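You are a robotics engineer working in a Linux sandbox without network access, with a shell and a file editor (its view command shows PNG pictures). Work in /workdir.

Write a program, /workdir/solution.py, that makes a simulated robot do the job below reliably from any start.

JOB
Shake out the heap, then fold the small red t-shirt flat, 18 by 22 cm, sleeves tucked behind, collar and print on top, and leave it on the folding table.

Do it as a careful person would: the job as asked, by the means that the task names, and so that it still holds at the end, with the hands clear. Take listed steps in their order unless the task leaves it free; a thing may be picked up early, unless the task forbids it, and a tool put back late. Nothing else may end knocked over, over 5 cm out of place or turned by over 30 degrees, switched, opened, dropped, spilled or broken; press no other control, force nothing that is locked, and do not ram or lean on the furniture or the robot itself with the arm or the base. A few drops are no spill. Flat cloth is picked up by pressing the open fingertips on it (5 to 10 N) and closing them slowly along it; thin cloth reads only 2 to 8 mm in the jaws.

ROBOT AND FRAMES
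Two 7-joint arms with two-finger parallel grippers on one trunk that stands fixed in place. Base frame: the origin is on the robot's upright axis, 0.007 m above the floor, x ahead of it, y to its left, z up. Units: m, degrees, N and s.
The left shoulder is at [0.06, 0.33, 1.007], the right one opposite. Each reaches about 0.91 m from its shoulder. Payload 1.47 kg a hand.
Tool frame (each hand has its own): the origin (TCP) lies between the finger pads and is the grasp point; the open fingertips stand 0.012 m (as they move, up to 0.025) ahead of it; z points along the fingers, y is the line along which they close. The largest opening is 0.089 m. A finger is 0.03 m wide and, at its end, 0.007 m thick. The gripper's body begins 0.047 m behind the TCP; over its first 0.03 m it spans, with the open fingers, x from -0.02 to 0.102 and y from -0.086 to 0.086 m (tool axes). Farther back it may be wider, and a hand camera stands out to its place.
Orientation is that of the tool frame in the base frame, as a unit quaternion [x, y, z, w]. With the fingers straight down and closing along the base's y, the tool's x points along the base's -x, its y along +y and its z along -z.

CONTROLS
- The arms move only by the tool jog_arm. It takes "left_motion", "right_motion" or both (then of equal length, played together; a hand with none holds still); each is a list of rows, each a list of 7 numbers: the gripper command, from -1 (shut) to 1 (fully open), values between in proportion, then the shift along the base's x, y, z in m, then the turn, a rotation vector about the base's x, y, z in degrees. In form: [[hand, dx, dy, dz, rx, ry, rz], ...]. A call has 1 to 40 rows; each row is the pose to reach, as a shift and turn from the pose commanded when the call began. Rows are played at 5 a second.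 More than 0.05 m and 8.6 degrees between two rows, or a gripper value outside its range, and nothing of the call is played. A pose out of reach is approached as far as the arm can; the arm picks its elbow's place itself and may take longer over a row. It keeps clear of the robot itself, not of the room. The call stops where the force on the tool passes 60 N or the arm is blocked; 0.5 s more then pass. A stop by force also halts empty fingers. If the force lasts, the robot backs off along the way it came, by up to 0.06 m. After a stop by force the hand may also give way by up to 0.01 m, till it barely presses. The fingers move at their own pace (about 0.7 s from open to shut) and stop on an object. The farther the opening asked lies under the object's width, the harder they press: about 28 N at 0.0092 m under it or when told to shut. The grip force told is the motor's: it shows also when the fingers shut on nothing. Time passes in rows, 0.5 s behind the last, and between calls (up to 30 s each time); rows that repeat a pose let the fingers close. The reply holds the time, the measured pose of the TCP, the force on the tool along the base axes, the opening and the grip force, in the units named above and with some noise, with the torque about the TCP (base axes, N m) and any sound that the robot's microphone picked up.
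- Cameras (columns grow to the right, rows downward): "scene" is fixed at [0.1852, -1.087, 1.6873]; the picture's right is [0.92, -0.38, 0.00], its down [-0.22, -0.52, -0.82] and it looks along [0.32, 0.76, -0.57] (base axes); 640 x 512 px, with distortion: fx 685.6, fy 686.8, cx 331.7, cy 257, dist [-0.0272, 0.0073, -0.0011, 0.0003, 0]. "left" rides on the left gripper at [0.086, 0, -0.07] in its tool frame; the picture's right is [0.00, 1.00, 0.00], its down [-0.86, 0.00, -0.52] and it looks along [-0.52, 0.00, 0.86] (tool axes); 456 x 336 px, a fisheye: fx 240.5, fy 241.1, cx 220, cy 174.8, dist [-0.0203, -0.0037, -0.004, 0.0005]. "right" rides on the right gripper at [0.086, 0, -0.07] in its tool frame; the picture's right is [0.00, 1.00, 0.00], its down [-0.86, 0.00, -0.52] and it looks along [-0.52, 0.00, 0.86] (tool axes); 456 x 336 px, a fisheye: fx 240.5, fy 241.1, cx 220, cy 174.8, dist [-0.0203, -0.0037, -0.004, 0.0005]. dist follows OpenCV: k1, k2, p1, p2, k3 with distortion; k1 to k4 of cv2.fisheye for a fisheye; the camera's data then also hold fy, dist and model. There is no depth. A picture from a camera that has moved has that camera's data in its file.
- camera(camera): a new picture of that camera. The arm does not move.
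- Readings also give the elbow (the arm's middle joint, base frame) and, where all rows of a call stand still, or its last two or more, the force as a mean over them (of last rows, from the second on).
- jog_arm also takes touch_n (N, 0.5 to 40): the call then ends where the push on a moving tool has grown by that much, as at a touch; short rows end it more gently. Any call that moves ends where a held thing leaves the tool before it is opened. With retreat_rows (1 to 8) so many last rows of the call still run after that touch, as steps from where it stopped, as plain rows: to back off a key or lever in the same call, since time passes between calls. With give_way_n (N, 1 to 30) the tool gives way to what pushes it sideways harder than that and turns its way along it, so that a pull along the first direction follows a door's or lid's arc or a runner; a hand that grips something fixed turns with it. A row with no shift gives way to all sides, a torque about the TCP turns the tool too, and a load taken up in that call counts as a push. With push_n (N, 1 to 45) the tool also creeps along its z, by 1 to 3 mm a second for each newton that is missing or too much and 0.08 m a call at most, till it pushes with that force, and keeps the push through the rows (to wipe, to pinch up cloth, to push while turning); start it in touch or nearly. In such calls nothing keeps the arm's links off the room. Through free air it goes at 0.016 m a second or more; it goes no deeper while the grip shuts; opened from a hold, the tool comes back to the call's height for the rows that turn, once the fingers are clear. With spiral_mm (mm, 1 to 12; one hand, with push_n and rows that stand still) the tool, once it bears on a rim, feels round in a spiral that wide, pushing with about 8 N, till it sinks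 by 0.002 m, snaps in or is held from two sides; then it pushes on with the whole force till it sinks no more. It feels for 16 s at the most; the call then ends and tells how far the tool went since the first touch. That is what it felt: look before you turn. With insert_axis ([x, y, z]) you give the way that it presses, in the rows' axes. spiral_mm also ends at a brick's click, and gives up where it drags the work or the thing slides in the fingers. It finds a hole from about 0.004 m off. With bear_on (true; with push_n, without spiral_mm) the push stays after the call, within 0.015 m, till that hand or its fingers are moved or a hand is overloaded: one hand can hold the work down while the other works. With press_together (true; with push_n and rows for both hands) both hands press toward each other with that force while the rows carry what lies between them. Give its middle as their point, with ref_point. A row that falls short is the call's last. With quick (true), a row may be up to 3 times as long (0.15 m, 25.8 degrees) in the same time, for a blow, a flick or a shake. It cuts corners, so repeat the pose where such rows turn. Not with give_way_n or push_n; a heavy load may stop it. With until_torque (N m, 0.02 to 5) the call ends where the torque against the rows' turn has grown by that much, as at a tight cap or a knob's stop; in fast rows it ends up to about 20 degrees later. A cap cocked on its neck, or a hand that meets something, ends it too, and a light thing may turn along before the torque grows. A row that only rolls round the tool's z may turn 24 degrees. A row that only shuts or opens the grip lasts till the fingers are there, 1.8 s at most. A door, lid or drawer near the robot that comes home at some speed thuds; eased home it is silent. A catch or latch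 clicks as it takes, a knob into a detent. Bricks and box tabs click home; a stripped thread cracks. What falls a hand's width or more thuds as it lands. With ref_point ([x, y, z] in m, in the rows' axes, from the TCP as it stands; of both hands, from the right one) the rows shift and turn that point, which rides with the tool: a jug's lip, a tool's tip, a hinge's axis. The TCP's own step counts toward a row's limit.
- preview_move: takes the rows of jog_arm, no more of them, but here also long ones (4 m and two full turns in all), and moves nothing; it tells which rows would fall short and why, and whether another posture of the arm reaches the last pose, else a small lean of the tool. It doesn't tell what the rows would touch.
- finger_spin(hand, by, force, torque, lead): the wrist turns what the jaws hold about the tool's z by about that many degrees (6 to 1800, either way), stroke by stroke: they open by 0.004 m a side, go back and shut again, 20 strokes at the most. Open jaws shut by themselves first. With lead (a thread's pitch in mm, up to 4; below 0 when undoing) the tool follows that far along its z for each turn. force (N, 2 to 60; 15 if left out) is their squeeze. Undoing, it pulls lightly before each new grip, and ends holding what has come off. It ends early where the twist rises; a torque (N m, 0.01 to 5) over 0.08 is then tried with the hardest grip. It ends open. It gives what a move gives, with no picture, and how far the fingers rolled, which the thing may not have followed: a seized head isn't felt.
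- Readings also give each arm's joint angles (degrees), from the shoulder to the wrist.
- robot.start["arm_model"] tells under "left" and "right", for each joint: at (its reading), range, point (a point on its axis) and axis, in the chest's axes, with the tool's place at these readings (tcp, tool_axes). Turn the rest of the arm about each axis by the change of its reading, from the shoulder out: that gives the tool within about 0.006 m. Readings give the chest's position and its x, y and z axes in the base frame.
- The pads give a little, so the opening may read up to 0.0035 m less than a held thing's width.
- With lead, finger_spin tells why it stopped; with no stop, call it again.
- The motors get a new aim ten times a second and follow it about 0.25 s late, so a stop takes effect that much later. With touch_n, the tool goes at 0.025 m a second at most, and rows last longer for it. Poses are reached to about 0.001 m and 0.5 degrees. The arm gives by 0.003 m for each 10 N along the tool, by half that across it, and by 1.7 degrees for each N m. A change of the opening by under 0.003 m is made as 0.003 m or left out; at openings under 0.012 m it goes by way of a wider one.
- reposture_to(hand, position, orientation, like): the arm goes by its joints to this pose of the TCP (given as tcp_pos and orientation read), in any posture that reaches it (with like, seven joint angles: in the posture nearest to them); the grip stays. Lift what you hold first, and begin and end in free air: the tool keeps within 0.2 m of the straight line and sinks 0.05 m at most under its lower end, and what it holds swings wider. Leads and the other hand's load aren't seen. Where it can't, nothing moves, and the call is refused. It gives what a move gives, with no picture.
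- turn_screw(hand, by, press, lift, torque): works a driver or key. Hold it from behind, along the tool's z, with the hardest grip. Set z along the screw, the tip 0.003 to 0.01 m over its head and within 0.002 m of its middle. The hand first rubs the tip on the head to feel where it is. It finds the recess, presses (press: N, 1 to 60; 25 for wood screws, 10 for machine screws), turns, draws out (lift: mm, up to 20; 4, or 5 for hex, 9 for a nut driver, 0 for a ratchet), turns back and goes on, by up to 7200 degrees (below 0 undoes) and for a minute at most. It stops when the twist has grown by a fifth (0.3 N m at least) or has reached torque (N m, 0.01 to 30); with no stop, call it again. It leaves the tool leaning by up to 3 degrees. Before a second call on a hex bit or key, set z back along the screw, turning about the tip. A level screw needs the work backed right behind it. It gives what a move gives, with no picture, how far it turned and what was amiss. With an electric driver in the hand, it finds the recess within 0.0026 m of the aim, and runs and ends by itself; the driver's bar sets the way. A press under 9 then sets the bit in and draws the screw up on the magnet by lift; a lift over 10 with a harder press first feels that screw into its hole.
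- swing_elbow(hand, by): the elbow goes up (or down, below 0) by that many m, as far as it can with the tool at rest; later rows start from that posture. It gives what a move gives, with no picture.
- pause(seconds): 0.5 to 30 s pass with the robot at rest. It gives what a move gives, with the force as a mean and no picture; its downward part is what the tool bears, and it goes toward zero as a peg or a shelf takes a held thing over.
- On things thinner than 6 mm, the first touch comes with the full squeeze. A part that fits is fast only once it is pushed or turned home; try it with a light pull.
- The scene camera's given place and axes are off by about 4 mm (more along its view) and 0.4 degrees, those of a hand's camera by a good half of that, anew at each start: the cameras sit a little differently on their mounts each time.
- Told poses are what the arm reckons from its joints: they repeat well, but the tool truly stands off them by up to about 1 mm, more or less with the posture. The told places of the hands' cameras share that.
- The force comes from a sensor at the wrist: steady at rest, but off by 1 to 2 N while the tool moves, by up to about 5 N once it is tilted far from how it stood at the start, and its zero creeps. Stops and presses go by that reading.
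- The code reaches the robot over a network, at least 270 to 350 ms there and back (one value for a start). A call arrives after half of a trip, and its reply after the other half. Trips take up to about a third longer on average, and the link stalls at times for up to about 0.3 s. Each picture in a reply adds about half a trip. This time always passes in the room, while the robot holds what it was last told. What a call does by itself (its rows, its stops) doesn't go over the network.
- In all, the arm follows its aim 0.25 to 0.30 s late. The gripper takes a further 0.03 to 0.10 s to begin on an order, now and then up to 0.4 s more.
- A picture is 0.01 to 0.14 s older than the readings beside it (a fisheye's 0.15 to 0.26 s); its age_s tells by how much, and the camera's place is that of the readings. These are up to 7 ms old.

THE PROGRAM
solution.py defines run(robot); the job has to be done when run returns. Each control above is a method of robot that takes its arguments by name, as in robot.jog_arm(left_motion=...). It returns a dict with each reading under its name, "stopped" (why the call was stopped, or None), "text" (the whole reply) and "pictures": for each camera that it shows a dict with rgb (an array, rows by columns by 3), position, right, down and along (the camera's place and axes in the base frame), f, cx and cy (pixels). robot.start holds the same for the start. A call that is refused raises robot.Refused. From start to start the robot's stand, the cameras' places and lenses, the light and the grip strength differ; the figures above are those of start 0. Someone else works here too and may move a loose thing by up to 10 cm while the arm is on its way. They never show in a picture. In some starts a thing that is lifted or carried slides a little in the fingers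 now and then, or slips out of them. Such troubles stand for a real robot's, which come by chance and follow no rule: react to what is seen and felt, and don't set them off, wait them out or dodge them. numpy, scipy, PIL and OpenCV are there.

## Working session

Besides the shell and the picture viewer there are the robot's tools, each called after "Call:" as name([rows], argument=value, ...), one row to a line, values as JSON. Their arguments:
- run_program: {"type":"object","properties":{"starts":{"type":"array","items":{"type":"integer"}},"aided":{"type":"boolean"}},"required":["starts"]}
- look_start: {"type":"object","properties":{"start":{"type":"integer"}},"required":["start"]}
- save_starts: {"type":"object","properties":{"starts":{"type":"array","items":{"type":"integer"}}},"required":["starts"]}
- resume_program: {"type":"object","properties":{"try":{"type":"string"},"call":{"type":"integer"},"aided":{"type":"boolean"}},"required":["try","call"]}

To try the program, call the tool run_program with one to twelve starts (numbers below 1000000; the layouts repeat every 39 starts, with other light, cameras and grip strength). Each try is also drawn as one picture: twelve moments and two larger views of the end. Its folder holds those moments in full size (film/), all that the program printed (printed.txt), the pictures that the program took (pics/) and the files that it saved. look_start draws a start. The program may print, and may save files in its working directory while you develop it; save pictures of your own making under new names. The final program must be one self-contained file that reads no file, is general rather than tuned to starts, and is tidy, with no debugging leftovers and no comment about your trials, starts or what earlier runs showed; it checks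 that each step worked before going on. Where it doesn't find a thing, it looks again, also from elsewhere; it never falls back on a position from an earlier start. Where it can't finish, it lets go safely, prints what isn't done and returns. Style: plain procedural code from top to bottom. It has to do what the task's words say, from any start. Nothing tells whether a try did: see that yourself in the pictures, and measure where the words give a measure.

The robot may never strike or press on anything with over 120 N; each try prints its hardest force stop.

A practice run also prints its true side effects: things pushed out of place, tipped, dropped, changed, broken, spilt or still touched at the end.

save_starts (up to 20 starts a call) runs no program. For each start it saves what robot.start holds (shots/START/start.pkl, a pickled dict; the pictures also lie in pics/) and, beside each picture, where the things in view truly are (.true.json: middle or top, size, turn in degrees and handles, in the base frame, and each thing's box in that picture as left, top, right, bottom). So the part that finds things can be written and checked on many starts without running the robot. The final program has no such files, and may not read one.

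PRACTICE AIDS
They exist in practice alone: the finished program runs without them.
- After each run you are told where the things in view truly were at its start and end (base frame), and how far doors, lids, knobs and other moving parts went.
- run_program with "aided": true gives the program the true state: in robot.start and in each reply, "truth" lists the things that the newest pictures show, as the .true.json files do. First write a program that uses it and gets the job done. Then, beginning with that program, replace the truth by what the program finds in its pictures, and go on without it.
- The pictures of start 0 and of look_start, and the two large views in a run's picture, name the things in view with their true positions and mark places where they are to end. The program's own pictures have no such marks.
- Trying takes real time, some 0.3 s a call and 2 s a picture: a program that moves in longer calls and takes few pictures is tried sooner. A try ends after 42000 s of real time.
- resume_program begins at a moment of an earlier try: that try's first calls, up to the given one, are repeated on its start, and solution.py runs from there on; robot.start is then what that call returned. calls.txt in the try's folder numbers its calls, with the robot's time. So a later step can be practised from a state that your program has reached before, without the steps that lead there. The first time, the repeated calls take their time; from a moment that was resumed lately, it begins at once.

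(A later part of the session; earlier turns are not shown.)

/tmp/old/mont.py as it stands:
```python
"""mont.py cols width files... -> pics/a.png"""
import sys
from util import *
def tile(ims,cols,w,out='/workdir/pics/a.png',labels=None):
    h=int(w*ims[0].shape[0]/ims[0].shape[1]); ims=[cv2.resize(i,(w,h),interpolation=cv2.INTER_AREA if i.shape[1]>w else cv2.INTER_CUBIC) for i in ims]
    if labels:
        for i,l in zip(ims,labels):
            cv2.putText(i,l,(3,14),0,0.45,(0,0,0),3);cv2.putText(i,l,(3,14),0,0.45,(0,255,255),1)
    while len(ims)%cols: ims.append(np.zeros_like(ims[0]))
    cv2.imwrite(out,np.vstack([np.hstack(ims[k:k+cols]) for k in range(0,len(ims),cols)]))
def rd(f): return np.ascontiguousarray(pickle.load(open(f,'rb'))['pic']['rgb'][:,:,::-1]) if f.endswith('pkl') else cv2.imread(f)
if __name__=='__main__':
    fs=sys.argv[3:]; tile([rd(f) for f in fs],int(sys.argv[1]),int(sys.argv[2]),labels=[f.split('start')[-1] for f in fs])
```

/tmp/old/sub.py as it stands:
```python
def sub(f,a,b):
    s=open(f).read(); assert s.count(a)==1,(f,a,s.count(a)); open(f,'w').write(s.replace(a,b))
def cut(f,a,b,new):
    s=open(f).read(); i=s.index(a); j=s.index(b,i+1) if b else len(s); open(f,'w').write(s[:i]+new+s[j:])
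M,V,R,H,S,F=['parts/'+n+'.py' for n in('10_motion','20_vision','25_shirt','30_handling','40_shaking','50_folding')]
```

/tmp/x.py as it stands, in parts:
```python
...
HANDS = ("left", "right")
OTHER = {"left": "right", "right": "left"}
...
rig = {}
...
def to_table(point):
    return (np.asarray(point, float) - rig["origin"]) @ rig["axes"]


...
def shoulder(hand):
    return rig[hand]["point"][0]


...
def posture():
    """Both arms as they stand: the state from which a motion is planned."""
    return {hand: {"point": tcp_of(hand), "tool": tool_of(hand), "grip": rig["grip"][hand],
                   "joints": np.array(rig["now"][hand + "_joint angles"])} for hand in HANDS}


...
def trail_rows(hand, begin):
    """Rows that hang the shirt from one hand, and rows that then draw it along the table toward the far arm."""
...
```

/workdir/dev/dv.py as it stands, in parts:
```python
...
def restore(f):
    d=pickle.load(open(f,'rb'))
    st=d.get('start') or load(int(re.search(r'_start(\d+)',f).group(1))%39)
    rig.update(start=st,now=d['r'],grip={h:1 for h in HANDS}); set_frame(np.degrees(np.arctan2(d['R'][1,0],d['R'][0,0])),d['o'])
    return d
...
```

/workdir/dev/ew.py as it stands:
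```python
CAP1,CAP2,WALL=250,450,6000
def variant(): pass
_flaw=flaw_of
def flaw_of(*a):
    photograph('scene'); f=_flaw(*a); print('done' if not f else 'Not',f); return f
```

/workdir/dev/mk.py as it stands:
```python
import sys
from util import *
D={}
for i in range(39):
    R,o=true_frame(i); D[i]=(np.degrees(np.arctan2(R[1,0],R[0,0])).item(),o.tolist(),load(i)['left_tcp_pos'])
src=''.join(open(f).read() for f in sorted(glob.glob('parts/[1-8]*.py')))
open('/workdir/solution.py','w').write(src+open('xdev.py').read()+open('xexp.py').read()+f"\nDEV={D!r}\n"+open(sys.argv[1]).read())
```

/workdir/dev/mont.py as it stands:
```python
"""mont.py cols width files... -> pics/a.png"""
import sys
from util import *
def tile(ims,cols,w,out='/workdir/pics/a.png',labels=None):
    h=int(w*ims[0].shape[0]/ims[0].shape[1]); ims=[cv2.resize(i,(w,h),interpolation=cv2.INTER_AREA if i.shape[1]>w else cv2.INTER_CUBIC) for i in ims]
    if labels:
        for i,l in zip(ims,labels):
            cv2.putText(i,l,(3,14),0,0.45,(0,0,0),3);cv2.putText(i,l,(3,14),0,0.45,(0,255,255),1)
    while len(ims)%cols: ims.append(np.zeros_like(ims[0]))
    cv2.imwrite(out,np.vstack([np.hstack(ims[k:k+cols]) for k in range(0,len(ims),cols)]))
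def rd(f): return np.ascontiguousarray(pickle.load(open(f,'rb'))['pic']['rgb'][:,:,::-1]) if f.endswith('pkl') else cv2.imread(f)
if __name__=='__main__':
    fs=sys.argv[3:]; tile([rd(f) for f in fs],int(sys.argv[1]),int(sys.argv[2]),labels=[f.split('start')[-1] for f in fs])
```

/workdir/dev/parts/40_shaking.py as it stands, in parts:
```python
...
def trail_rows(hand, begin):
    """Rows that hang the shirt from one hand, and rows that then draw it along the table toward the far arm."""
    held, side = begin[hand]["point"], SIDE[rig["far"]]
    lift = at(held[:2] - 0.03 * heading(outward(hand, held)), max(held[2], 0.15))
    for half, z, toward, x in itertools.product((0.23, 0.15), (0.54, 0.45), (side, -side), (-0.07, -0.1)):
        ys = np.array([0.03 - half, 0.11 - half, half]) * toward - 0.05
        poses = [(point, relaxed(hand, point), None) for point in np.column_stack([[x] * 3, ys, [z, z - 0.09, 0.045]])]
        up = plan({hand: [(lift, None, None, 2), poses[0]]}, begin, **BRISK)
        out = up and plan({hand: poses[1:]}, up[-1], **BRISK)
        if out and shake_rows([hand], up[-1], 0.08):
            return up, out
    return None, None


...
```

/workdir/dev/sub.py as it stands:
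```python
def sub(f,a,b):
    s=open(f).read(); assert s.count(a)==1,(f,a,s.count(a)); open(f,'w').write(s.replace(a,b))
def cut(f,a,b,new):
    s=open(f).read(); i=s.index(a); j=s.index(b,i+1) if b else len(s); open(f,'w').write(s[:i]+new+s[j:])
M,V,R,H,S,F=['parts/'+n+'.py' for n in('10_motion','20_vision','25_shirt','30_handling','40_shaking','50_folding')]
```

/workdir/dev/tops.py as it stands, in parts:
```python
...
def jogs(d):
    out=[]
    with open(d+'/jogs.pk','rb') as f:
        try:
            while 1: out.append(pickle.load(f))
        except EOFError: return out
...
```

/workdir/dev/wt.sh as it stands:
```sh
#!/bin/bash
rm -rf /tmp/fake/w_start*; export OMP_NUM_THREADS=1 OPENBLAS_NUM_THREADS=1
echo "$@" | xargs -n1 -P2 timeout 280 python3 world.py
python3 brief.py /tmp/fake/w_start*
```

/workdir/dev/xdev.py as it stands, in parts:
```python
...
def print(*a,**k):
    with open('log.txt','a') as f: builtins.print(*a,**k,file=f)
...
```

View /workdir/pics/a.png

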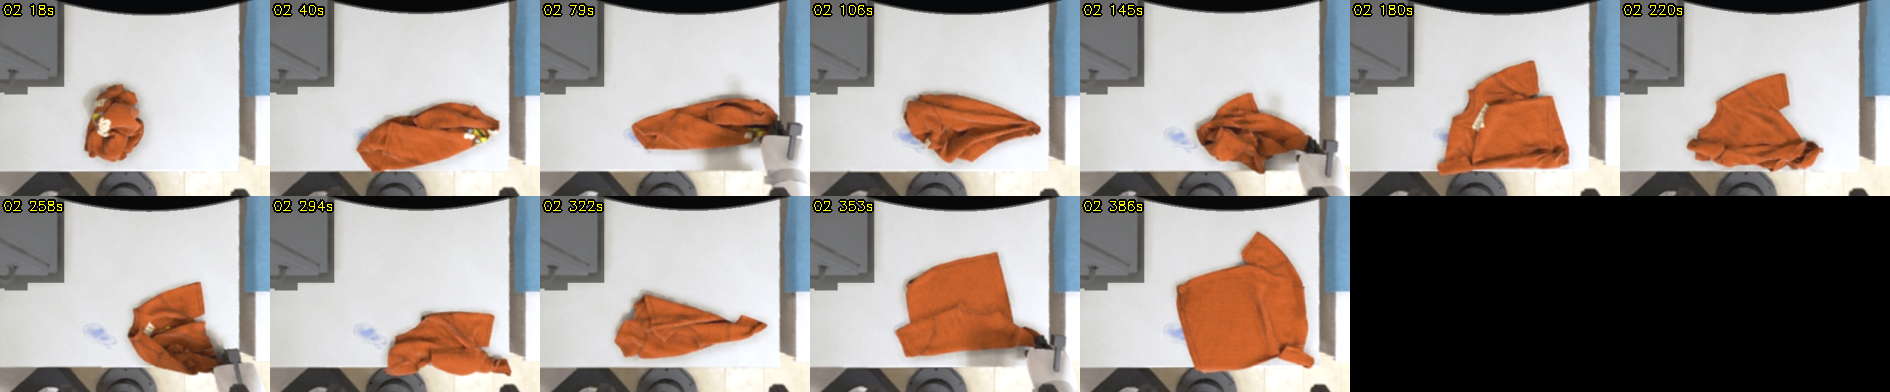

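```bash
cd /workdir/dev; cat > ed.py <<'EOF'
from sub import *
sub(S,'''    for half, z, toward, x in itertools.product((0.23, 0.15), (0.54, 0.45), (side, -side), (-0.07, -0.1)):
''','''    tracks = (-0.07, -0.07, -0.07), (-0.05, -0.05, -0.1), (-0.1, -0.1, -0.1)
    for half, z, toward, xs in itertools.product((0.23, 0.15), (0.54, 0.45), (side, -side), tracks):
''')
sub(S,'np.column_stack([[x] * 3, ys,','np.column_stack([xs, ys,')
EOF
python3 ed.py; cat > t146.py <<'EOF'
from tops import *
import collections
for d in ['033_start263','033_start254','033_start46','031_start241','031_start224','033_start236','033_start245']:
    d='../runs/'+d; J=jogs(d); restore(sorted(glob.glob(d+'/s*_top_*'))[2]); rig["near"], rig["far"] = sorted(HANDS, key=lambda hand: np.linalg.norm(shoulder(hand)[:2] - [0, -0.05])); c=collections.Counter()
    for i,(a,kw,b) in enumerate(J[:-2]):
        h=rig['near']
        if 'push_n' in kw and OTHER[h]+'_motion' not in J[i+1][1] and to_table(J[i+1][2][h+'_tcp_pos'])[2]>0.44:
            rig['now']=b; rig['grip'][h]=-1; up,out=trail_rows(h,posture()); c[up and (tuple(up[-1][h]['point'].round(2).tolist()),tuple(out[-1][h]['point'].round(2).tolist()))]+=1
    print(d[-8:],dict(c))
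EOF
python3 t146.py
```

```text
start263 {((-0.05, -0.25, 0.54), (-0.1, 0.18, 0.04)): 7}
start254 {((-0.05, -0.25, 0.54), (-0.1, 0.18, 0.04)): 6}
_start46 {((-0.05, -0.25, 0.54), (-0.1, 0.18, 0.04)): 5}
start241 {((-0.05, -0.25, 0.54), (-0.1, 0.18, 0.04)): 5}
start224 {((-0.05, -0.25, 0.54), (-0.1, 0.18, 0.04)): 5}
start236 {((-0.07, -0.25, 0.54), (-0.07, 0.18, 0.04)): 8}
start245 {((-0.07, -0.25, 0.54), (-0.07, 0.18, 0.04)): 5}
```

```bash
cd /workdir/dev; python3 mk.py ew.py; ./wt.sh 7 20 29 11 | cut -c1-200; cp -r parts parts_v16; python3 strip.py; cp ../solution.py clean_v16.py; export OMP_NUM_THREADS=1 OPENBLAS_NUM_THREADS=1; (timeout 280 python3 world.py 4 & timeout 280 python3 world.py 10; wait) 2>&1 | tail -4; diff clean_v15.py clean_v16.py
```

```text
7 263s |.22 1s |.36 ?? |.69 NlTr* |.91 nopass 1s |.43 ?? |.65 HrTr* |.93 Fr |.74 Fr |.47 . . SW |.47 . . . . S.010 |.24 |.24 rect 0.173 0.213 0.933 86.640 0.014 0.138 done None The shirt is shaken out
11 196s |.2 1s |.44 HrTl |.69 HrTr* |.89 Fr |.71 Fr |.48 . . SW |.48 S.010 |.25 |.25 rect 0.181 0.210 0.937 84.800 0.011 0.131 done None The shirt is shaken out and folded, and lies on the table wi
20 281s |.22 1s |.36 ?? |.6 NlCl* |.87 PASS HrHls |.52 |.52 !<lost track of the hem (right room [-0.04, 0.135, 0> |.52 |.52 1s |.43 ?? |.64 HrTr* |.9 Fr |.72 Fr |.46 . . SW |.45 . . . . . . S.010 |.23
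29 200s |.18 1s |.42 ?? |.63 HrTr* |.88 Fr |.68 Fr |.44 . . SW |.44 . . . . . S.010 |.23 |.23 rect 0.167 0.209 0.936 84.280 0.007 0.136 done None The shirt is shaken out and folded, and lies on the ta
unused []
1887 lines; long: []
The shirt is shaken out and folded, and lies on the table with its collar and print on top.
The shirt is shaken out and folded, and lies on the table with its collar and print on top.
537a538
> TABLE_HEIGHTS = np.arange(0.76, 0.95, 0.01)
556c557
<         votes = votes + cv2.GaussianBlur((seen & (red > 0.58) & (red > yellow + 0.1)).astype(np.float32), (0, 0), 15)
---
>         votes = votes + cv2.GaussianBlur((seen & (red > 0.58) & (red > 0.8 * yellow)).astype(np.float32), (0, 0), 15)
594,598c595,596
< def locate_table(pictures, heights, edges):
<     """The table's turn and origin from its front edge and its ends, as the cameras see them; None if unclear."""
<     heap = heap_place(pictures, heights.mean() + 0.03)
<     if heap is None:
<         return None
---
> def locate_table(pictures, heap, heights, edges):
>     """The turn and origin of the table under the heap, from its front edge and its ends; None if they are unclear."""
867c865,866
<         found = locate_table(list(pictures.values()), np.arange(0.76, 0.95, 0.01), TABLE_EDGES)
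---
>         heap = heap_place(pictures.values(), TABLE_HEIGHTS.mean() + 0.03)
>         found = heap is not None and locate_table(pictures.values(), heap, TABLE_HEIGHTS, TABLE_EDGES)
882c881
<     found = locate_table([above], np.array([height]), TABLE_EDGES[:2])
---
>     found = locate_table([above], heap, np.array([height]), TABLE_EDGES[:2])
1041c1040,1041
<     for half, z, toward, x in itertools.product((0.23, 0.15), (0.54, 0.45), (side, -side), (-0.07, -0.1)):
---
>     tracks = (-0.07, -0.07, -0.07), (-0.05, -0.05, -0.1), (-0.1, -0.1, -0.1)
>     for half, z, toward, xs in itertools.product((0.23, 0.15), (0.54, 0.45), (side, -side), tracks):
1043c1043
<         poses = [(point, relaxed(hand, point), None) for point in np.column_stack([[x] * 3, ys, [z, z - 0.09, 0.045]])]
---
>         poses = [(point, relaxed(hand, point), None) for point in np.column_stack([xs, ys, [z, z - 0.09, 0.045]])]
1168,1170c1168,1171
< def make_sure_it_landed():
<     """If none of the thrown shirt is seen beyond the hands, draw it further onto the table, lest it slide off."""
<     x, landed = span_of(posture())[0][0], np.zeros_like(ON_TABLE)
---
> def foremost_place():
>     """How near the table's front the held edge may be left. The less has landed beyond it, the sooner all slides off."""
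>     ahead, aside = (MAP - span_of(posture())[0]).transpose(2, 0, 1)
>     due, landed = (abs(ahead - 0.17) < 0.06) & (abs(aside) < 0.14) & ~UNDER_WARMER, np.zeros_like(ON_TABLE)
1172c1173,1174
<         landed |= shirt_cells(photograph(camera)) & ON_TABLE & (MAP[..., 0] > x + 0.06)
---
>         view = photograph(camera)
>         landed |= shirt_cells(view) & ON_TABLE & (ahead > 0.06)
1174,1177c1176,1189
<             return
<     inward = np.arange(-0.06 - x, 0.02, -0.02)
<     if len(inward):
<         perform(first(slide_rows(shift * heading(0)) for shift in inward), "get the shirt onto the table")
---
>             return -0.115 if area_of(due & view["seen"] & ~cloth_cells(view)) > 0.008 else FRONT
>     return -0.06
> 
> 
> def settle_edge(way, to_front):
>     """After a throw: draw the held edge smooth, or else move it further onto the table if the shirt has landed short."""
>     inward = (foremost_place() if way[0] > 0.5 else FRONT) - span_of(posture())[0][0]
>     if inward > 0.005:
>         shifts = np.arange(inward, 0, -0.02)
>         perform(first(slide_rows(shift * heading(0)) for shift in shifts), "get the shirt onto the table")
>     elif to_front:
>         rows = slide_rows(-0.03 * way)
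>         if rows:
>             perform(rows, "draw the shirt smooth")
1216,1220c1228
<     rows = to_front and slide_rows(-0.03 * way)
<     if rows:
<         perform(rows, "draw the shirt smooth")
<     if way[0] > 0.5:
<         make_sure_it_landed()
---
>     settle_edge(way, to_front)
1448c1456
< CAR_BELOW_COLLAR = 0.14
---
> CAR_BELOW_COLLAR = 0.145
1644c1652
<     ends = points + np.outer(2 * (measured(lie, points)[0] - LENGTH + HEIGHT) - 0.018 - drawn, way)
---
>     ends = points + np.outer(2 * (measured(lie, points)[0] - LENGTH + HEIGHT) - 0.023 - drawn, way)
1648c1656
<              for hand, i in zip(HANDS, order)} for sway in ((0, 0.045, 0.07) if ends[:, 1].max() > 0.2 else (0,))]
---
>              for hand, i in zip(HANDS, order)} for sway in ((0, 0.03, 0.045, 0.07) if ends[:, 1].max() > 0.2 else (0,))]
1749c1757,1758
<     eye, packet = to_table(view["picture"]["position"]), morph(view["shirt"], cv2.MORPH_CLOSE, 0.03)
---
>     cloth = view["shirt"] & (ON_TABLE | morph(view["shirt"], cv2.MORPH_OPEN, 0.012))  # no streaks from the floor below
>     eye, packet = to_table(view["picture"]["position"]), morph(cloth, cv2.MORPH_CLOSE, 0.03)
1758,1759c1767,1770
<     car = spun(car - middle, -angle)
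<     aside, short = abs(np.percentile(car[:, 1], [1, 99]).mean()), length / 2 + np.median(car[:, 0]) - CAR_BELOW_COLLAR
---
>     along, aside = spun(car - middle, -angle).T
>     car = np.array([np.median(along), np.percentile(aside, [1, 99]).mean()])
>     above, beside = (car - spun(rim - middle, -angle)).T
>     collar = min(above[abs(beside - y) < 0.02].max(initial=0) for y in (0.045, -0.045))
1763c1774
<     if filled < 0.82 - 0.07 * lenience or aside > 0.018 + 0.012 * lenience:
---
>     if filled < 0.81 - 0.06 * lenience or abs(car[1]) > 0.024 + 0.008 * lenience:
1765c1776
<     if abs(short - 0.004) > 0.022 + 0.02 * lenience:
---
>     if abs(collar - CAR_BELOW_COLLAR) > 0.016 + 0.02 * lenience:
1767c1778
<     if area_of(packet & ~ON_TABLE) > 0.0015:
---
>     if area_of(packet & ~ON_TABLE) > 0.0025 + 0.002 * lenience:
```

Call:
run_program(starts=[1012,1013,1014,1015,1016,1017,1018,1019,1020,1021,1022,1023], aided=false)

```text
start 1012: the program ran to its end; ended at 416 s after 179 calls; force stops 0; side effects: none; picture: runs/035_start1012/film.png
truly, at the start (base frame, m): folding table top [0.63, -0.101, 0.853], turned -89.0 degrees; small red t-shirt middle [0.518, -0.082, 0.884], its own corners (two of the hem, then the upper outer ends) [[0.524, -0.012, 0.862], [0.554, -0.034, 0.855], [0.499, 0.025, 0.855], [0.581, -0.156, 0.854]], the middle of its top edge [0.465, -0.069, 0.866], 19% lying open; towel warmer door middle [0.713, 0.319, 1.052], turned to 0.0 degrees (shut 0.0, open 110.0); towel warmer switch middle [0.715, 0.169, 0.887], turned to -7.0 degrees (shut -7.0, open 7.0)
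truly, at the end (base frame, m): folding table top [0.63, -0.101, 0.853], turned -89.0 degrees; small red t-shirt middle [0.578, -0.08, 0.866], its own corners (two of the hem, then the upper outer ends) [[0.536, 0.015, 0.855], [0.62, -0.045, 0.865], [0.53, -0.064, 0.869], [0.57, -0.07, 0.86]], the middle of its top edge [0.614, 0.029, 0.856], 27% lying open; guest towel middle [0.187, 0.514, 1.105], its own corners [[0.033, 0.501, 0.933], [0.341, 0.505, 0.935], [0.34, 0.528, 0.965], [0.04, 0.521, 0.967]], 5% lying open; towel warmer door middle [0.713, 0.319, 1.052], turned to 0.0 degrees (shut 0.0, open 110.0)
truly, parts that move: towel warmer door turns from 0 (shut) to 110 (open) degrees: 0 at the start, 0 to 0 on the way, 0 at the end; towel warmer switch turns from -7 (shut) to 7 (open) degrees: -7 at the start, -7 to -7 on the way, -7 at the end; tumble dryer water tank slides from 0 (shut) to 200 (open) mm: 0 at the start, 0 to 0 on the way, 0 at the end
The shirt is shaken out and folded, and lies on the table with its collar and print on top.

start 1013: the program ran to its end; ended at 493 s after 197 calls; force stops 0; side effects: none; picture: runs/035_start1013/film.png
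truly, at the start (base frame, m): folding table top [0.626, -0.157, 0.847], turned -93.0 degrees; small red t-shirt middle [0.571, -0.185, 0.878], its own corners (two of the hem, then the upper outer ends) [[0.586, -0.189, 0.849], [0.601, -0.159, 0.849], [0.499, -0.186, 0.848], [0.647, -0.195, 0.848]], the middle of its top edge [0.574, -0.246, 0.849], 19% lying open; towel warmer door middle [0.733, 0.257, 1.046], turned to 0.0 degrees (shut 0.0, open 110.0); towel warmer switch middle [0.726, 0.108, 0.881], turned to -7.0 degrees (shut -7.0, open 7.0); guest towel middle [0.221, 0.483, 1.099], its own corners [[0.066, 0.479, 0.926], [0.373, 0.465, 0.929], [0.374, 0.488, 0.959], [0.074, 0.498, 0.961]], 5% lying open
truly, at the end (base frame, m): folding table top [0.626, -0.157, 0.847], turned -93.0 degrees; small red t-shirt middle [0.597, -0.093, 0.861], its own corners (two of the hem, then the upper outer ends) [[0.618, -0.073, 0.853], [0.621, -0.011, 0.86], [0.539, -0.065, 0.864], [0.575, -0.138, 0.857]], the middle of its top edge [0.603, 0.02, 0.854], 24% lying open; guest towel middle [0.221, 0.483, 1.099], its own corners [[0.066, 0.479, 0.926], [0.373, 0.465, 0.929], [0.374, 0.488, 0.959], [0.074, 0.498, 0.961]], 5% lying open; towel warmer door middle [0.733, 0.257, 1.046], turned to 0.0 degrees (shut 0.0, open 110.0)
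truly, parts that move: towel warmer door turns from 0 (shut) to 110 (open) degrees: 0 at the start, 0 to 0 on the way, 0 at the end; towel warmer switch turns from -7 (shut) to 7 (open) degrees: -7 at the start, -7 to -7 on the way, -7 at the end; tumble dryer water tank slides from 0 (shut) to 200 (open) mm: 0 at the start, 0 to 0 on the way, 0 at the end; tumble dryer program dial turns from 0 (shut) to 315 (open) degrees: 0 at the start, 0 to 0 on the way, 0 at the end
The shirt is shaken out and folded, and lies on the table with its collar and print on top.

start 1014: the program ran to its end; ended at 420 s after 166 calls; force stops 0; side effects: none; picture: runs/035_start1014/film.png
truly, at the start (base frame, m): small red t-shirt middle [0.578, -0.111, 0.872], its own corners (two of the hem, then the upper outer ends) [[0.639, -0.105, 0.848], [0.558, -0.133, 0.883], [0.514, 0.0, 0.847], [0.651, -0.165, 0.847]], the middle of its top edge [0.537, -0.113, 0.855], 21% lying open; towel warmer door middle [0.726, 0.303, 1.045], turned to 0.0 degrees (shut 0.0, open 110.0); towel warmer switch middle [0.725, 0.154, 0.88], turned to -7.0 degrees (shut -7.0, open 7.0)
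truly, at the end (base frame, m): folding table top [0.634, -0.115, 0.846], turned -91.0 degrees; small red t-shirt middle [0.609, -0.08, 0.858], its own corners (two of the hem, then the upper outer ends) [[0.609, 0.018, 0.851], [0.669, -0.007, 0.856], [0.606, -0.043, 0.867], [0.647, -0.048, 0.856]], the middle of its top edge [0.628, 0.024, 0.851], 26% lying open; guest towel middle [0.206, 0.51, 1.098], its own corners [[0.051, 0.501, 0.925], [0.359, 0.498, 0.928], [0.359, 0.521, 0.958], [0.059, 0.521, 0.96]], 5% lying open; towel warmer door middle [0.726, 0.303, 1.045], turned to 0.0 degrees (shut 0.0, open 110.0)
truly, parts that move: towel warmer door turns from 0 (shut) to 110 (open) degrees: 0 at the start, 0 to 0 on the way, 0 at the end; towel warmer switch turns from -7 (shut) to 7 (open) degrees: -7 at the start, -7 to -7 on the way, -7 at the end; tumble dryer water tank slides from 0 (shut) to 200 (open) mm: 0 at the start, 0 to 0 on the way, 0 at the end; tumble dryer program dial turns from 0 (shut) to 315 (open) degrees: 0 at the start, 0 to 0 on the way, 0 at the end
The shirt is shaken out and folded, and lies on the table with its collar and print on top.

start 1015: the program ran to its end; ended at 925 s after 379 calls; force stops 0; side effects: none; picture: runs/035_start1015/film.png
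truly, at the start (base frame, m): folding table top [0.613, -0.14, 0.846], turned -93.0 degrees; small red t-shirt middle [0.521, -0.137, 0.873], its own corners (two of the hem, then the upper outer ends) [[0.468, -0.227, 0.848], [0.521, -0.184, 0.866], [0.536, -0.261, 0.847], [0.451, -0.052, 0.847]], the middle of its top edge [0.584, -0.145, 0.856], 22% lying open
truly, at the end (base frame, m): folding table top [0.613, -0.14, 0.846], turned -93.0 degrees; small red t-shirt middle [0.588, -0.072, 0.86], its own corners (two of the hem, then the upper outer ends) [[0.596, -0.078, 0.855], [0.609, -0.013, 0.85], [0.565, -0.058, 0.869], [0.668, -0.033, 0.847]], the middle of its top edge [0.603, 0.054, 0.848], 25% lying open; guest towel middle [0.211, 0.502, 1.098], its own corners [[0.056, 0.499, 0.925], [0.363, 0.484, 0.928], [0.364, 0.507, 0.958], [0.065, 0.519, 0.959]], 5% lying open; towel warmer door middle [0.723, 0.274, 1.045], turned to 0.0 degrees (shut 0.0, open 110.0); towel warmer switch middle [0.715, 0.125, 0.88], turned to -7.0 degrees (shut -7.0, open 7.0)
truly, parts that move: towel warmer door turns from 0 (shut) to 110 (open) degrees: 0 at the start, 0 to 0 on the way, 0 at the end; towel warmer switch turns from -7 (shut) to 7 (open) degrees: -7 at the start, -7 to -7 on the way, -7 at the end; tumble dryer water tank slides from 0 (shut) to 200 (open) mm: 0 at the start, 0 to 0 on the way, 0 at the end; tumble dryer program dial turns from 0 (shut) to 315 (open) degrees: 0 at the start, 0 to 0 on the way, 0 at the end
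The shirt is shaken out and folded, and lies on the table with its collar and print on top.

start 1016: the program ran to its end; ended at 1704 s after 718 calls; force stops 0; side effects: none; picture: runs/035_start1016/film.png
truly, at the start (base frame, m): folding table top [0.567, -0.435, 0.85], turned -139.0 degrees; small red t-shirt middle [0.489, -0.373, 0.882], its own corners (two of the hem, then the upper outer ends) [[0.538, -0.385, 0.852], [0.493, -0.366, 0.852], [0.442, -0.283, 0.851], [0.525, -0.449, 0.851]], the middle of its top edge [0.415, -0.367, 0.852], 20% lying open; tumble dryer water tank middle [0.115, -0.694, 0.769], slid to 0.0 (shut 0.0, open 0.2)
truly, at the end (base frame, m): folding table top [0.567, -0.435, 0.85], turned -139.0 degrees; small red t-shirt middle [0.625, -0.355, 0.863], its own corners (two of the hem, then the upper outer ends) [[0.698, -0.359, 0.858], [0.706, -0.34, 0.861], [0.653, -0.309, 0.862], [0.62, -0.355, 0.865]], the middle of its top edge [0.72, -0.286, 0.856], 26% lying open; guest towel middle [0.748, 0.301, 1.102], its own corners [[0.637, 0.41, 0.93], [0.841, 0.179, 0.932], [0.858, 0.194, 0.962], [0.658, 0.417, 0.964]], 5% lying open
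truly, parts that move: tumble dryer water tank slides from 0 (shut) to 200 (open) mm: 0 at the start, 0 to 0 on the way, 0 at the end; towel warmer door turns from 0 (shut) to 110 (open) degrees: 0 at the start, 0 to 0 on the way, 0 at the end; towel warmer switch turns from -7 (shut) to 7 (open) degrees: -7 at the start, -7 to -7 on the way, -7 at the end; tumble dryer program dial turns from 0 (shut) to 315 (open) degrees: 0 at the start, 0 to 0 on the way, 0 at the end
The shirt is shaken out and folded, and lies on the table with its collar and print on top.

start 1017: the program ran to its end; ended at 607 s after 250 calls; force stops 0; side effects: none; picture: runs/035_start1017/film.png
truly, at the start (base frame, m): folding table top [0.485, 0.448, 0.845], turned -38.0 degrees; small red t-shirt middle [0.386, 0.377, 0.871], its own corners (two of the hem, then the upper outer ends) [[0.416, 0.43, 0.847], [0.407, 0.395, 0.874], [0.332, 0.463, 0.846], [0.476, 0.427, 0.846]], the middle of its top edge [0.364, 0.355, 0.852], 22% lying open; towel warmer switch middle [0.328, 0.684, 0.879], turned to -7.0 degrees (shut -7.0, open 7.0); towel warmer door middle [0.21, 0.776, 1.044], turned to 0.0 degrees (shut 0.0, open 110.0); towel warmer plug middle [0.653, 0.822, 1.045], turned -38.0 degrees; towel warmer cord middle [0.615, 0.815, 0.907]
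truly, at the end (base frame, m): folding table top [0.485, 0.448, 0.845], turned -38.0 degrees; small red t-shirt middle [0.576, 0.348, 0.858], its own corners (two of the hem, then the upper outer ends) [[0.694, 0.286, 0.853], [0.608, 0.291, 0.857], [0.494, 0.344, 0.854], [0.581, 0.314, 0.854]], the middle of its top edge [0.653, 0.295, 0.852], 26% lying open
truly, parts that move: towel warmer switch turns from -7 (shut) to 7 (open) degrees: -7 at the start, -7 to -7 on the way, -7 at the end; towel warmer door turns from 0 (shut) to 110 (open) degrees: 0 at the start, 0 to 0 on the way, 0 at the end; tumble dryer water tank slides from 0 (shut) to 200 (open) mm: 0 at the start, 0 to 0 on the way, 0 at the end; tumble dryer program dial turns from 0 (shut) to 315 (open) degrees: 0 at the start, 0 to 0 on the way, 0 at the end
The shirt is shaken out and folded, and lies on the table with its collar and print on top.

start 1018: the program ran to its end; ended at 717 s after 289 calls; force stops 0; side effects: none; picture: runs/035_start1018/film.png
truly, at the start (base frame, m): folding table top [0.609, -0.163, 0.851], turned -94.0 degrees; small red t-shirt middle [0.526, -0.147, 0.877], its own corners (two of the hem, then the upper outer ends) [[0.613, -0.189, 0.86], [0.584, -0.164, 0.876], [0.451, -0.226, 0.867], [0.618, -0.092, 0.852]], the middle of its top edge [0.604, -0.165, 0.888], 22% lying open; towel warmer door middle [0.725, 0.249, 1.05], turned to 0.0 degrees (shut 0.0, open 110.0); towel warmer switch middle [0.715, 0.1, 0.885], turned to -7.0 degrees (shut -7.0, open 7.0)
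truly, at the end (base frame, m): folding table top [0.609, -0.163, 0.851], turned -94.0 degrees; small red t-shirt middle [0.581, -0.08, 0.865], its own corners (two of the hem, then the upper outer ends) [[0.611, -0.06, 0.867], [0.65, -0.05, 0.857], [0.645, -0.083, 0.868], [0.541, -0.081, 0.873]], the middle of its top edge [0.6, 0.054, 0.854], 28% lying open; guest towel middle [0.217, 0.485, 1.103], its own corners [[0.062, 0.484, 0.93], [0.369, 0.464, 0.933], [0.37, 0.487, 0.963], [0.071, 0.503, 0.965]], 5% lying open; towel warmer door middle [0.725, 0.249, 1.05], turned to 0.0 degrees (shut 0.0, open 110.0); tumble dryer water tank middle [0.473, -0.667, 0.77], slid to 0.0 (shut 0.0, open 0.2)
truly, parts that move: towel warmer door turns from 0 (shut) to 110 (open) degrees: 0 at the start, 0 to 0 on the way, 0 at the end; towel warmer switch turns from -7 (shut) to 7 (open) degrees: -7 at the start, -7 to -7 on the way, -7 at the end; tumble dryer water tank slides from 0 (shut) to 200 (open) mm: 0 at the start, 0 to 0 on the way, 0 at the end; tumble dryer program dial turns from 0 (shut) to 315 (open) degrees: 0 at the start, 0 to 0 on the way, 0 at the end
The shirt is shaken out and folded, and lies on the table with its collar and print on top.

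start 1019: the program ran to its end; ended at 710 s after 284 calls; force stops 0; side effects: none; picture: runs/035_start1019/film.png
truly, at the start (base frame, m): folding table top [0.581, 0.327, 0.855], turned -50.0 degrees; small red t-shirt middle [0.521, 0.316, 0.887], its own corners (two of the hem, then the upper outer ends) [[0.502, 0.327, 0.856], [0.509, 0.281, 0.857], [0.541, 0.376, 0.856], [0.444, 0.286, 0.856]], the middle of its top edge [0.493, 0.383, 0.862], 19% lying open; towel warmer door middle [0.376, 0.703, 1.054], turned to 0.0 degrees (shut 0.0, open 110.0); towel warmer switch middle [0.473, 0.59, 0.889], turned to -7.0 degrees (shut -7.0, open 7.0)
truly, at the end (base frame, m): folding table top [0.581, 0.327, 0.855], turned -50.0 degrees; small red t-shirt middle [0.66, 0.211, 0.868], its own corners (two of the hem, then the upper outer ends) [[0.722, 0.181, 0.86], [0.712, 0.194, 0.864], [0.705, 0.195, 0.87], [0.67, 0.201, 0.872]], the middle of its top edge [0.753, 0.168, 0.879], 24% lying open
truly, parts that move: towel warmer door turns from 0 (shut) to 110 (open) degrees: 0 at the start, 0 to 0 on the way, 0 at the end; towel warmer switch turns from -7 (shut) to 7 (open) degrees: -7 at the start, -7 to -7 on the way, -7 at the end; tumble dryer water tank slides from 0 (shut) to 200 (open) mm: 0 at the start, 0 to 0 on the way, 0 at the end; tumble dryer program dial turns from 0 (shut) to 315 (open) degrees: 0 at the start, 0 to 0 on the way, 0 at the end
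The shirt is shaken out and folded, and lies on the table with its collar and print on top.

start 1020: the program ran to its end; ended at 977 s after 431 calls; force stops 0; side effects: none; picture: runs/035_start1020/film.png
truly, at the start (base frame, m): folding table top [0.506, 0.429, 0.858], turned -41.0 degrees; small red t-shirt middle [0.389, 0.384, 0.889], its own corners (two of the hem, then the upper outer ends) [[0.404, 0.442, 0.859], [0.383, 0.412, 0.867], [0.3, 0.379, 0.859], [0.476, 0.409, 0.859]], the middle of its top edge [0.37, 0.328, 0.866], 18% lying open; towel warmer switch middle [0.359, 0.671, 0.892], turned to -7.0 degrees (shut -7.0, open 7.0); towel warmer door middle [0.246, 0.769, 1.057], turned to 0.0 degrees (shut 0.0, open 110.0); towel warmer plug middle [0.69, 0.795, 1.058], turned -41.0 degrees; towel warmer cord middle [0.652, 0.79, 0.919]
truly, at the end (base frame, m): folding table top [0.506, 0.429, 0.858], turned -41.0 degrees; small red t-shirt middle [0.461, 0.401, 0.87], its own corners (two of the hem, then the upper outer ends) [[0.393, 0.371, 0.874], [0.383, 0.461, 0.869], [0.435, 0.452, 0.866], [0.463, 0.414, 0.863]], the middle of its top edge [0.36, 0.441, 0.865], 27% lying open
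truly, parts that move: towel warmer switch turns from -7 (shut) to 7 (open) degrees: -7 at the start, -7 to -7 on the way, -7 at the end; towel warmer door turns from 0 (shut) to 110 (open) degrees: 0 at the start, 0 to 0 on the way, 0 at the end; tumble dryer water tank slides from 0 (shut) to 200 (open) mm: 0 at the start, 0 to 0 on the way, 0 at the end; tumble dryer program dial turns from 0 (shut) to 315 (open) degrees: 0 at the start, 0 to 0 on the way, 0 at the end
The shirt is shaken out and folded, and lies on the table with its collar and print on top.

start 1021: the program ran to its end; ended at 3168 s after 1236 calls; force stops 0; side effects: none; picture: runs/035_start1021/film.png
truly, at the start (base frame, m): folding table top [0.439, -0.487, 0.859], turned -129.0 degrees; small red t-shirt middle [0.354, -0.385, 0.889], its own corners (two of the hem, then the upper outer ends) [[0.425, -0.422, 0.86], [0.356, -0.397, 0.86], [0.31, -0.337, 0.86], [0.343, -0.482, 0.86]], the middle of its top edge [0.265, -0.35, 0.855], 19% lying open; guest towel middle [0.492, 0.269, 1.11], its own corners [[0.365, 0.357, 0.938], [0.604, 0.164, 0.94], [0.618, 0.182, 0.971], [0.385, 0.37, 0.972]], 5% lying open; towel warmer switch middle [0.677, -0.333, 0.893], turned to -7.0 degrees (shut -7.0, open 7.0); towel warmer door middle [0.771, -0.217, 1.058], turned to 0.0 degrees (shut 0.0, open 110.0); towel warmer plug middle [0.81, -0.661, 1.059], turned -129.0 degrees
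truly, at the end (base frame, m): folding table top [0.439, -0.487, 0.859], turned -129.0 degrees; small red t-shirt middle [0.549, -0.157, 0.871], its own corners (two of the hem, then the upper outer ends) [[0.591, -0.105, 0.867], [0.617, -0.098, 0.867], [0.495, -0.122, 0.871], [0.516, -0.139, 0.881]], the middle of its top edge [0.595, -0.049, 0.86], 26% lying open; guest towel middle [0.492, 0.269, 1.11], its own corners [[0.365, 0.357, 0.938], [0.604, 0.164, 0.94], [0.618, 0.182, 0.971], [0.385, 0.37, 0.972]], 5% lying open; towel warmer door middle [0.771, -0.217, 1.058], turned to 0.0 degrees (shut 0.0, open 110.0)
truly, parts that move: towel warmer switch turns from -7 (shut) to 7 (open) degrees: -7 at the start, -7 to -7 on the way, -7 at the end; towel warmer door turns from 0 (shut) to 110 (open) degrees: 0 at the start, 0 to 0 on the way, 0 at the end; tumble dryer water tank slides from 0 (shut) to 200 (open) mm: 0 at the start, 0 to 0 on the way, 0 at the end; tumble dryer program dial turns from 0 (shut) to 315 (open) degrees: 0 at the start, 0 to 0 on the way, 0 at the end
The shirt is shaken out and folded, and lies on the table with its collar and print on top.

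start 1022: the program ran to its end; ended at 413 s after 156 calls; force stops 0; side effects: none; picture: runs/035_start1022/film.png
truly, at the start (base frame, m): folding table top [0.64, -0.172, 0.855], turned -95.0 degrees; small red t-shirt middle [0.554, -0.071, 0.882], its own corners (two of the hem, then the upper outer ends) [[0.514, -0.005, 0.874], [0.557, -0.041, 0.9], [0.533, -0.176, 0.859], [0.48, -0.001, 0.856]], the middle of its top edge [0.526, -0.044, 0.856], 20% lying open; towel warmer door middle [0.764, 0.238, 1.054], turned to 0.0 degrees (shut 0.0, open 110.0); guest towel middle [0.261, 0.484, 1.107], its own corners [[0.106, 0.486, 0.934], [0.413, 0.46, 0.937], [0.414, 0.483, 0.967], [0.115, 0.505, 0.968]], 5% lying open
truly, at the end (base frame, m): folding table top [0.64, -0.172, 0.855], turned -95.0 degrees; small red t-shirt middle [0.632, -0.088, 0.868], its own corners (two of the hem, then the upper outer ends) [[0.631, 0.006, 0.857], [0.66, -0.092, 0.86], [0.602, -0.064, 0.868], [0.675, -0.057, 0.866]], the middle of its top edge [0.664, 0.026, 0.858], 25% lying open; guest towel middle [0.261, 0.484, 1.107], its own corners [[0.106, 0.486, 0.934], [0.413, 0.46, 0.937], [0.414, 0.483, 0.967], [0.115, 0.505, 0.968]], 5% lying open; towel warmer door middle [0.764, 0.238, 1.054], turned to 0.0 degrees (shut 0.0, open 110.0)
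truly, parts that move: towel warmer door turns from 0 (shut) to 110 (open) degrees: 0 at the start, 0 to 0 on the way, 0 at the end; tumble dryer water tank slides from 0 (shut) to 200 (open) mm: 0 at the start, 0 to 0 on the way, 0 at the end; towel warmer switch turns from -7 (shut) to 7 (open) degrees: -7 at the start, -7 to -7 on the way, -7 at the end
The shirt is shaken out and folded, and lies on the table with its collar and print on top.

start 1023: the program ran to its end; ended at 515 s after 202 calls; force stops 0; side effects: none; picture: runs/035_start1023/film.png
truly, at the start (base frame, m): folding table top [0.638, -0.191, 0.858], turned -97.0 degrees; small red t-shirt middle [0.543, -0.164, 0.886], its own corners (two of the hem, then the upper outer ends) [[0.525, -0.238, 0.866], [0.534, -0.237, 0.863], [0.548, -0.267, 0.859], [0.491, -0.07, 0.859]], the middle of its top edge [0.6, -0.168, 0.872], 21% lying open; towel warmer door middle [0.773, 0.215, 1.057], turned to 0.0 degrees (shut 0.0, open 110.0); towel warmer switch middle [0.756, 0.067, 0.892], turned to -7.0 degrees (shut -7.0, open 7.0); guest towel middle [0.277, 0.475, 1.11], its own corners [[0.122, 0.481, 0.937], [0.428, 0.447, 0.94], [0.43, 0.47, 0.97], [0.132, 0.5, 0.971]], 5% lying open
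truly, at the end (base frame, m): folding table top [0.638, -0.191, 0.858], turned -97.0 degrees; small red t-shirt middle [0.635, -0.082, 0.871], its own corners (two of the hem, then the upper outer ends) [[0.628, -0.108, 0.864], [0.686, -0.061, 0.865], [0.614, -0.037, 0.885], [0.678, -0.078, 0.869]], the middle of its top edge [0.686, 0.032, 0.861], 28% lying open; guest towel middle [0.277, 0.475, 1.11], its own corners [[0.122, 0.481, 0.937], [0.428, 0.447, 0.94], [0.43, 0.47, 0.97], [0.132, 0.5, 0.971]], 5% lying open; towel warmer door middle [0.773, 0.215, 1.057], turned to 0.0 degrees (shut 0.0, open 110.0)
truly, parts that move: towel warmer door turns from 0 (shut) to 110 (open) degrees: 0 at the start, 0 to 0 on the way, 0 at the end; towel warmer switch turns from -7 (shut) to 7 (open) degrees: -7 at the start, -7 to -7 on the way, -7 at the end; tumble dryer water tank slides from 0 (shut) to 200 (open) mm: 0 at the start, 0 to 0 on the way, 0 at the end; tumble dryer program dial turns from 0 (shut) to 315 (open) degrees: 0 at the start, 0 to 0 on the way, 0 at the end
The shirt is shaken out and folded, and lies on the table with its collar and print on top.
```

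```bash
cd /workdir/dev; cat tops.json; echo; cat t130.py; echo ------; cat ends.py; echo -----; cat t133.py; cmp /workdir/solution.py /workdir/dev/clean_v16.py && echo same; ls ../runs | tail -15
```

```text
from cl import *
ims=[];lab=[]
dv.log=lambda *a: print('   ',*[round(float(x),3) if not isinstance(x,str) else x for x in a],end=' ')
for d in sys.argv[3:]:
    fs,tops=open_run(d); V=[(f,vw(f)) for f in tops]
    pk=[i for i,(f,v) in enumerate(V) if i>3 and 0.025<area_of(v['shirt'])<0.052 and packet_angle(v) is not None]
    for i in pk:
        if i-1 not in pk or rig['T'][V[i][0]]-rig['T'][V[i-1][0]]<40: continue
        f,v=V[i]; a=packet_angle(v); print(d.split('start')[-1],f.split('/')[-1],rig['T'][f],end=' '); fl=flaw_of(v,{'angle':a},0); print(fl)
        c=MAP[v['shirt']].mean(0); g=np.linspace(.15,-.15,300); P=c+spun(np.stack(np.meshgrid(-g,-g,indexing='ij'),-1),a)
        im=sample(v['picture'],np.dstack([P,np.full(P.shape[:2],0.015)])@rig['axes'].T+rig['origin'])[0][...,::-1]
        ims.append(np.ascontiguousarray((255*(im/255)**0.75).astype('u1'))); lab.append(d.split('start')[-1]+f" {rig['T'][f]:.0f}s "+('END' if i>=len(V)-2 else 'redo'))
tile(ims,int(sys.argv[1]),int(sys.argv[2]),labels=lab)
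------
import cv2,glob,sys,numpy as np
from mont import tile
ims=[];lab=[]
for d in sys.argv[1:]:
    f=sorted(glob.glob(d+'/film/*.png'))[-1]; im=cv2.imread(f); ims.append(im); lab.append(d.split('start')[-1])
print(im.shape); tile(ims,4,490,labels=lab)
-----
from cl import *
ims=[];lab=[]
for a in sys.argv[3:]:
    d,*r=a.split(':'); d='../runs/'+d; fs,tops=open_run(d); last=-99
    for f in tops[1:]:
        t=rig['T'][f]
        if t-last<7 or r and not float(r[0])<t<float(r[1]): continue
        last=t; v=vw(f); ims.append(draw(v,v['shirt'] if os.environ.get('M') else None)[40:345,120:540]); lab.append(d.split('start')[-1][2:]+f" {t:.0f}s")
tile(ims,int(sys.argv[1]),int(sys.argv[2]),labels=lab)
same
034_start1009
034_start1010
034_start1011
035_start1012
035_start1013
035_start1014
035_start1015
035_start1016
035_start1017
035_start1018
035_start1019
035_start1020
035_start1021
035_start1022
035_start1023cat: tops.json: No such file or directory
```

```bash
cd /workdir/dev; cat cl.py; ls *.json | head; grep -l tops.json *.py
```

```text
"""helpers for clean (unaided) runs: views rebuilt from pics/"""
from dv import *
TOP={1000:.86,1001:.847,1002:.844,1003:.847,1004:.843,1005:.855,1006:.861,1007:.856,1008:.848,1009:.862,1010:.846,1011:.847}
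if os.path.exists('tops.json'): TOP.update({int(k):v for k,v in json.load(open('tops.json')).items()})
def pic_of(f):
    p=json.load(open(f[:-4]+'.json')); p={k:np.array(v) if isinstance(v,list) else v for k,v in p.items()}; p['rgb']=np.ascontiguousarray(cv2.imread(f)[...,::-1]); return p
def hidden_cells(camera,eye):
    coarse=MAP[1::3,1::3]; h=behind_boxes(eye,np.dstack([coarse,np.full(coarse.shape[:2],0.004)]),FURNITURE[[1,3]])
    return cv2.resize(h.astype(np.float32),MAP.shape[1::-1])>0
import dv; dv.hidden_cells=hidden_cells
def open_run(d):
    s=int(d.split('start')[-1]); fs=sorted(glob.glob(d+'/pics/*.png'),key=lambda f:int(f.split('/')[-1].split('_')[0]))
    tops=[f for f in fs[3:] if 'scene' not in f and json.load(open(f[:-4]+'.json'))['position'][2]>TOP[s]+0.5]
    rig['start']=load(s%39); set_frame(*locate_table([pic_of(tops[0])],heap_place([pic_of(f) for f in fs[:3]],.88),np.array([TOP[s]]),TABLE_EDGES[:2]))
    rig["near"], rig["far"] = sorted(HANDS, key=lambda hand: np.linalg.norm(shoulder(hand)[:2] - [0, -0.05]))
    T=[float(l.split()[1]) for l in open(d+'/calls.txt') if 'camera' in l]; rig['T']=dict(zip(fs[3:],T))
    return fs,tops
def vw(f):
    v=top_view('x',pic_of(f)); v['shirt']=shirt_cells(v); return v
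def packet_angle(v):
    """direction from collar to fold (the lie's angle)"""
    red,yellow=-np.diff(v['tone']).transpose(2,0,1); inner=morph(v['shirt'],cv2.MORPH_ERODE,0.006)
    car=inner&(yellow>np.median(yellow[v['shirt']])+0.45)
    if car.sum()<50: return None
    P=MAP[car]; w,e=np.linalg.eigh(np.cov(P.T)); a=e[:,0]
    if a@(P.mean(0)-MAP[v['shirt']].mean(0))<0: a=-a
    return bearing(a)
cl.pyls: cannot access '*.json': No such file or directory
```

```bash
cd /workdir/dev; echo '{"1012":0.853,"1013":0.847,"1014":0.846,"1015":0.846,"1016":0.85,"1017":0.845,"1018":0.851,"1019":0.855,"1020":0.858,"1021":0.859,"1022":0.855,"1023":0.858}' > tops.json; timeout 550 python3 t130.py 6 300 ../runs/035_start*
```

```text
1012 217_right.png 416.2     rect 0.188 0.218 0.832 72.68 0.006 0.151 None
1013 236_right.png 493.1     rect 0.172 0.213 0.826 69.96 0.017 0.153 None
1014 202_right.png 419.5     rect 0.184 0.219 0.917 95.12 0.004 0.139 None
1015 216_right.png 437.0     rect 0.175 0.223 0.786 62.92 0.021 0.147 the fold is lopsided
1015 429_right.png 924.9     rect 0.166 0.228 0.906 94.56 0.013 0.142 None
1016 605_right.png 1299.8     rect 0.17 0.246 0.762 85.12 0.001 0.106 the fold is off size, 17 by 25 cm
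1016 772_right.png 1704.0     rect 0.172 0.223 0.918 95.24 0.016 0.143 None
1017 294_left.png 606.5     rect 0.183 0.216 0.872 66.12 0.005 0.156 None
1018 165_right.png 334.1     rect 0.21 0.237 0.865 97.12 0.023 0.146 the fold is off size, 21 by 24 cm
1018 332_right.png 714.2     rect 0.177 0.237 0.904 99.28 0.012 0.145 None
1019 331_left.png 709.9     rect 0.179 0.211 0.809 66.4 0.015 0.144 the fold is lopsided
1020 480_left.png 977.0     rect 0.192 0.21 0.863 73.4 0.015 0.154 None
1021 309_right.png 750.1     rect 0.181 0.206 0.902 90.04 0.018 0.124 the collar does not lie at the end of the fold
1021 610_right.png 1463.4     rect 0.215 0.241 0.833 94.04 0.019 0.148 the fold is off size, 22 by 24 cm
1021 763_right.png 1874.7     rect 0.174 0.219 0.856 73.52 0.002 0.104 the collar does not lie at the end of the fold
1021 1292_right.png 3165.3     rect 0.179 0.222 0.886 96.88 0.009 0.142 None
1022 192_right.png 412.5     rect 0.174 0.218 0.904 93.44 0.004 0.148 None
1023 242_right.png 515.0     rect 0.188 0.222 0.919 97.16 0.017 0.145 None
```

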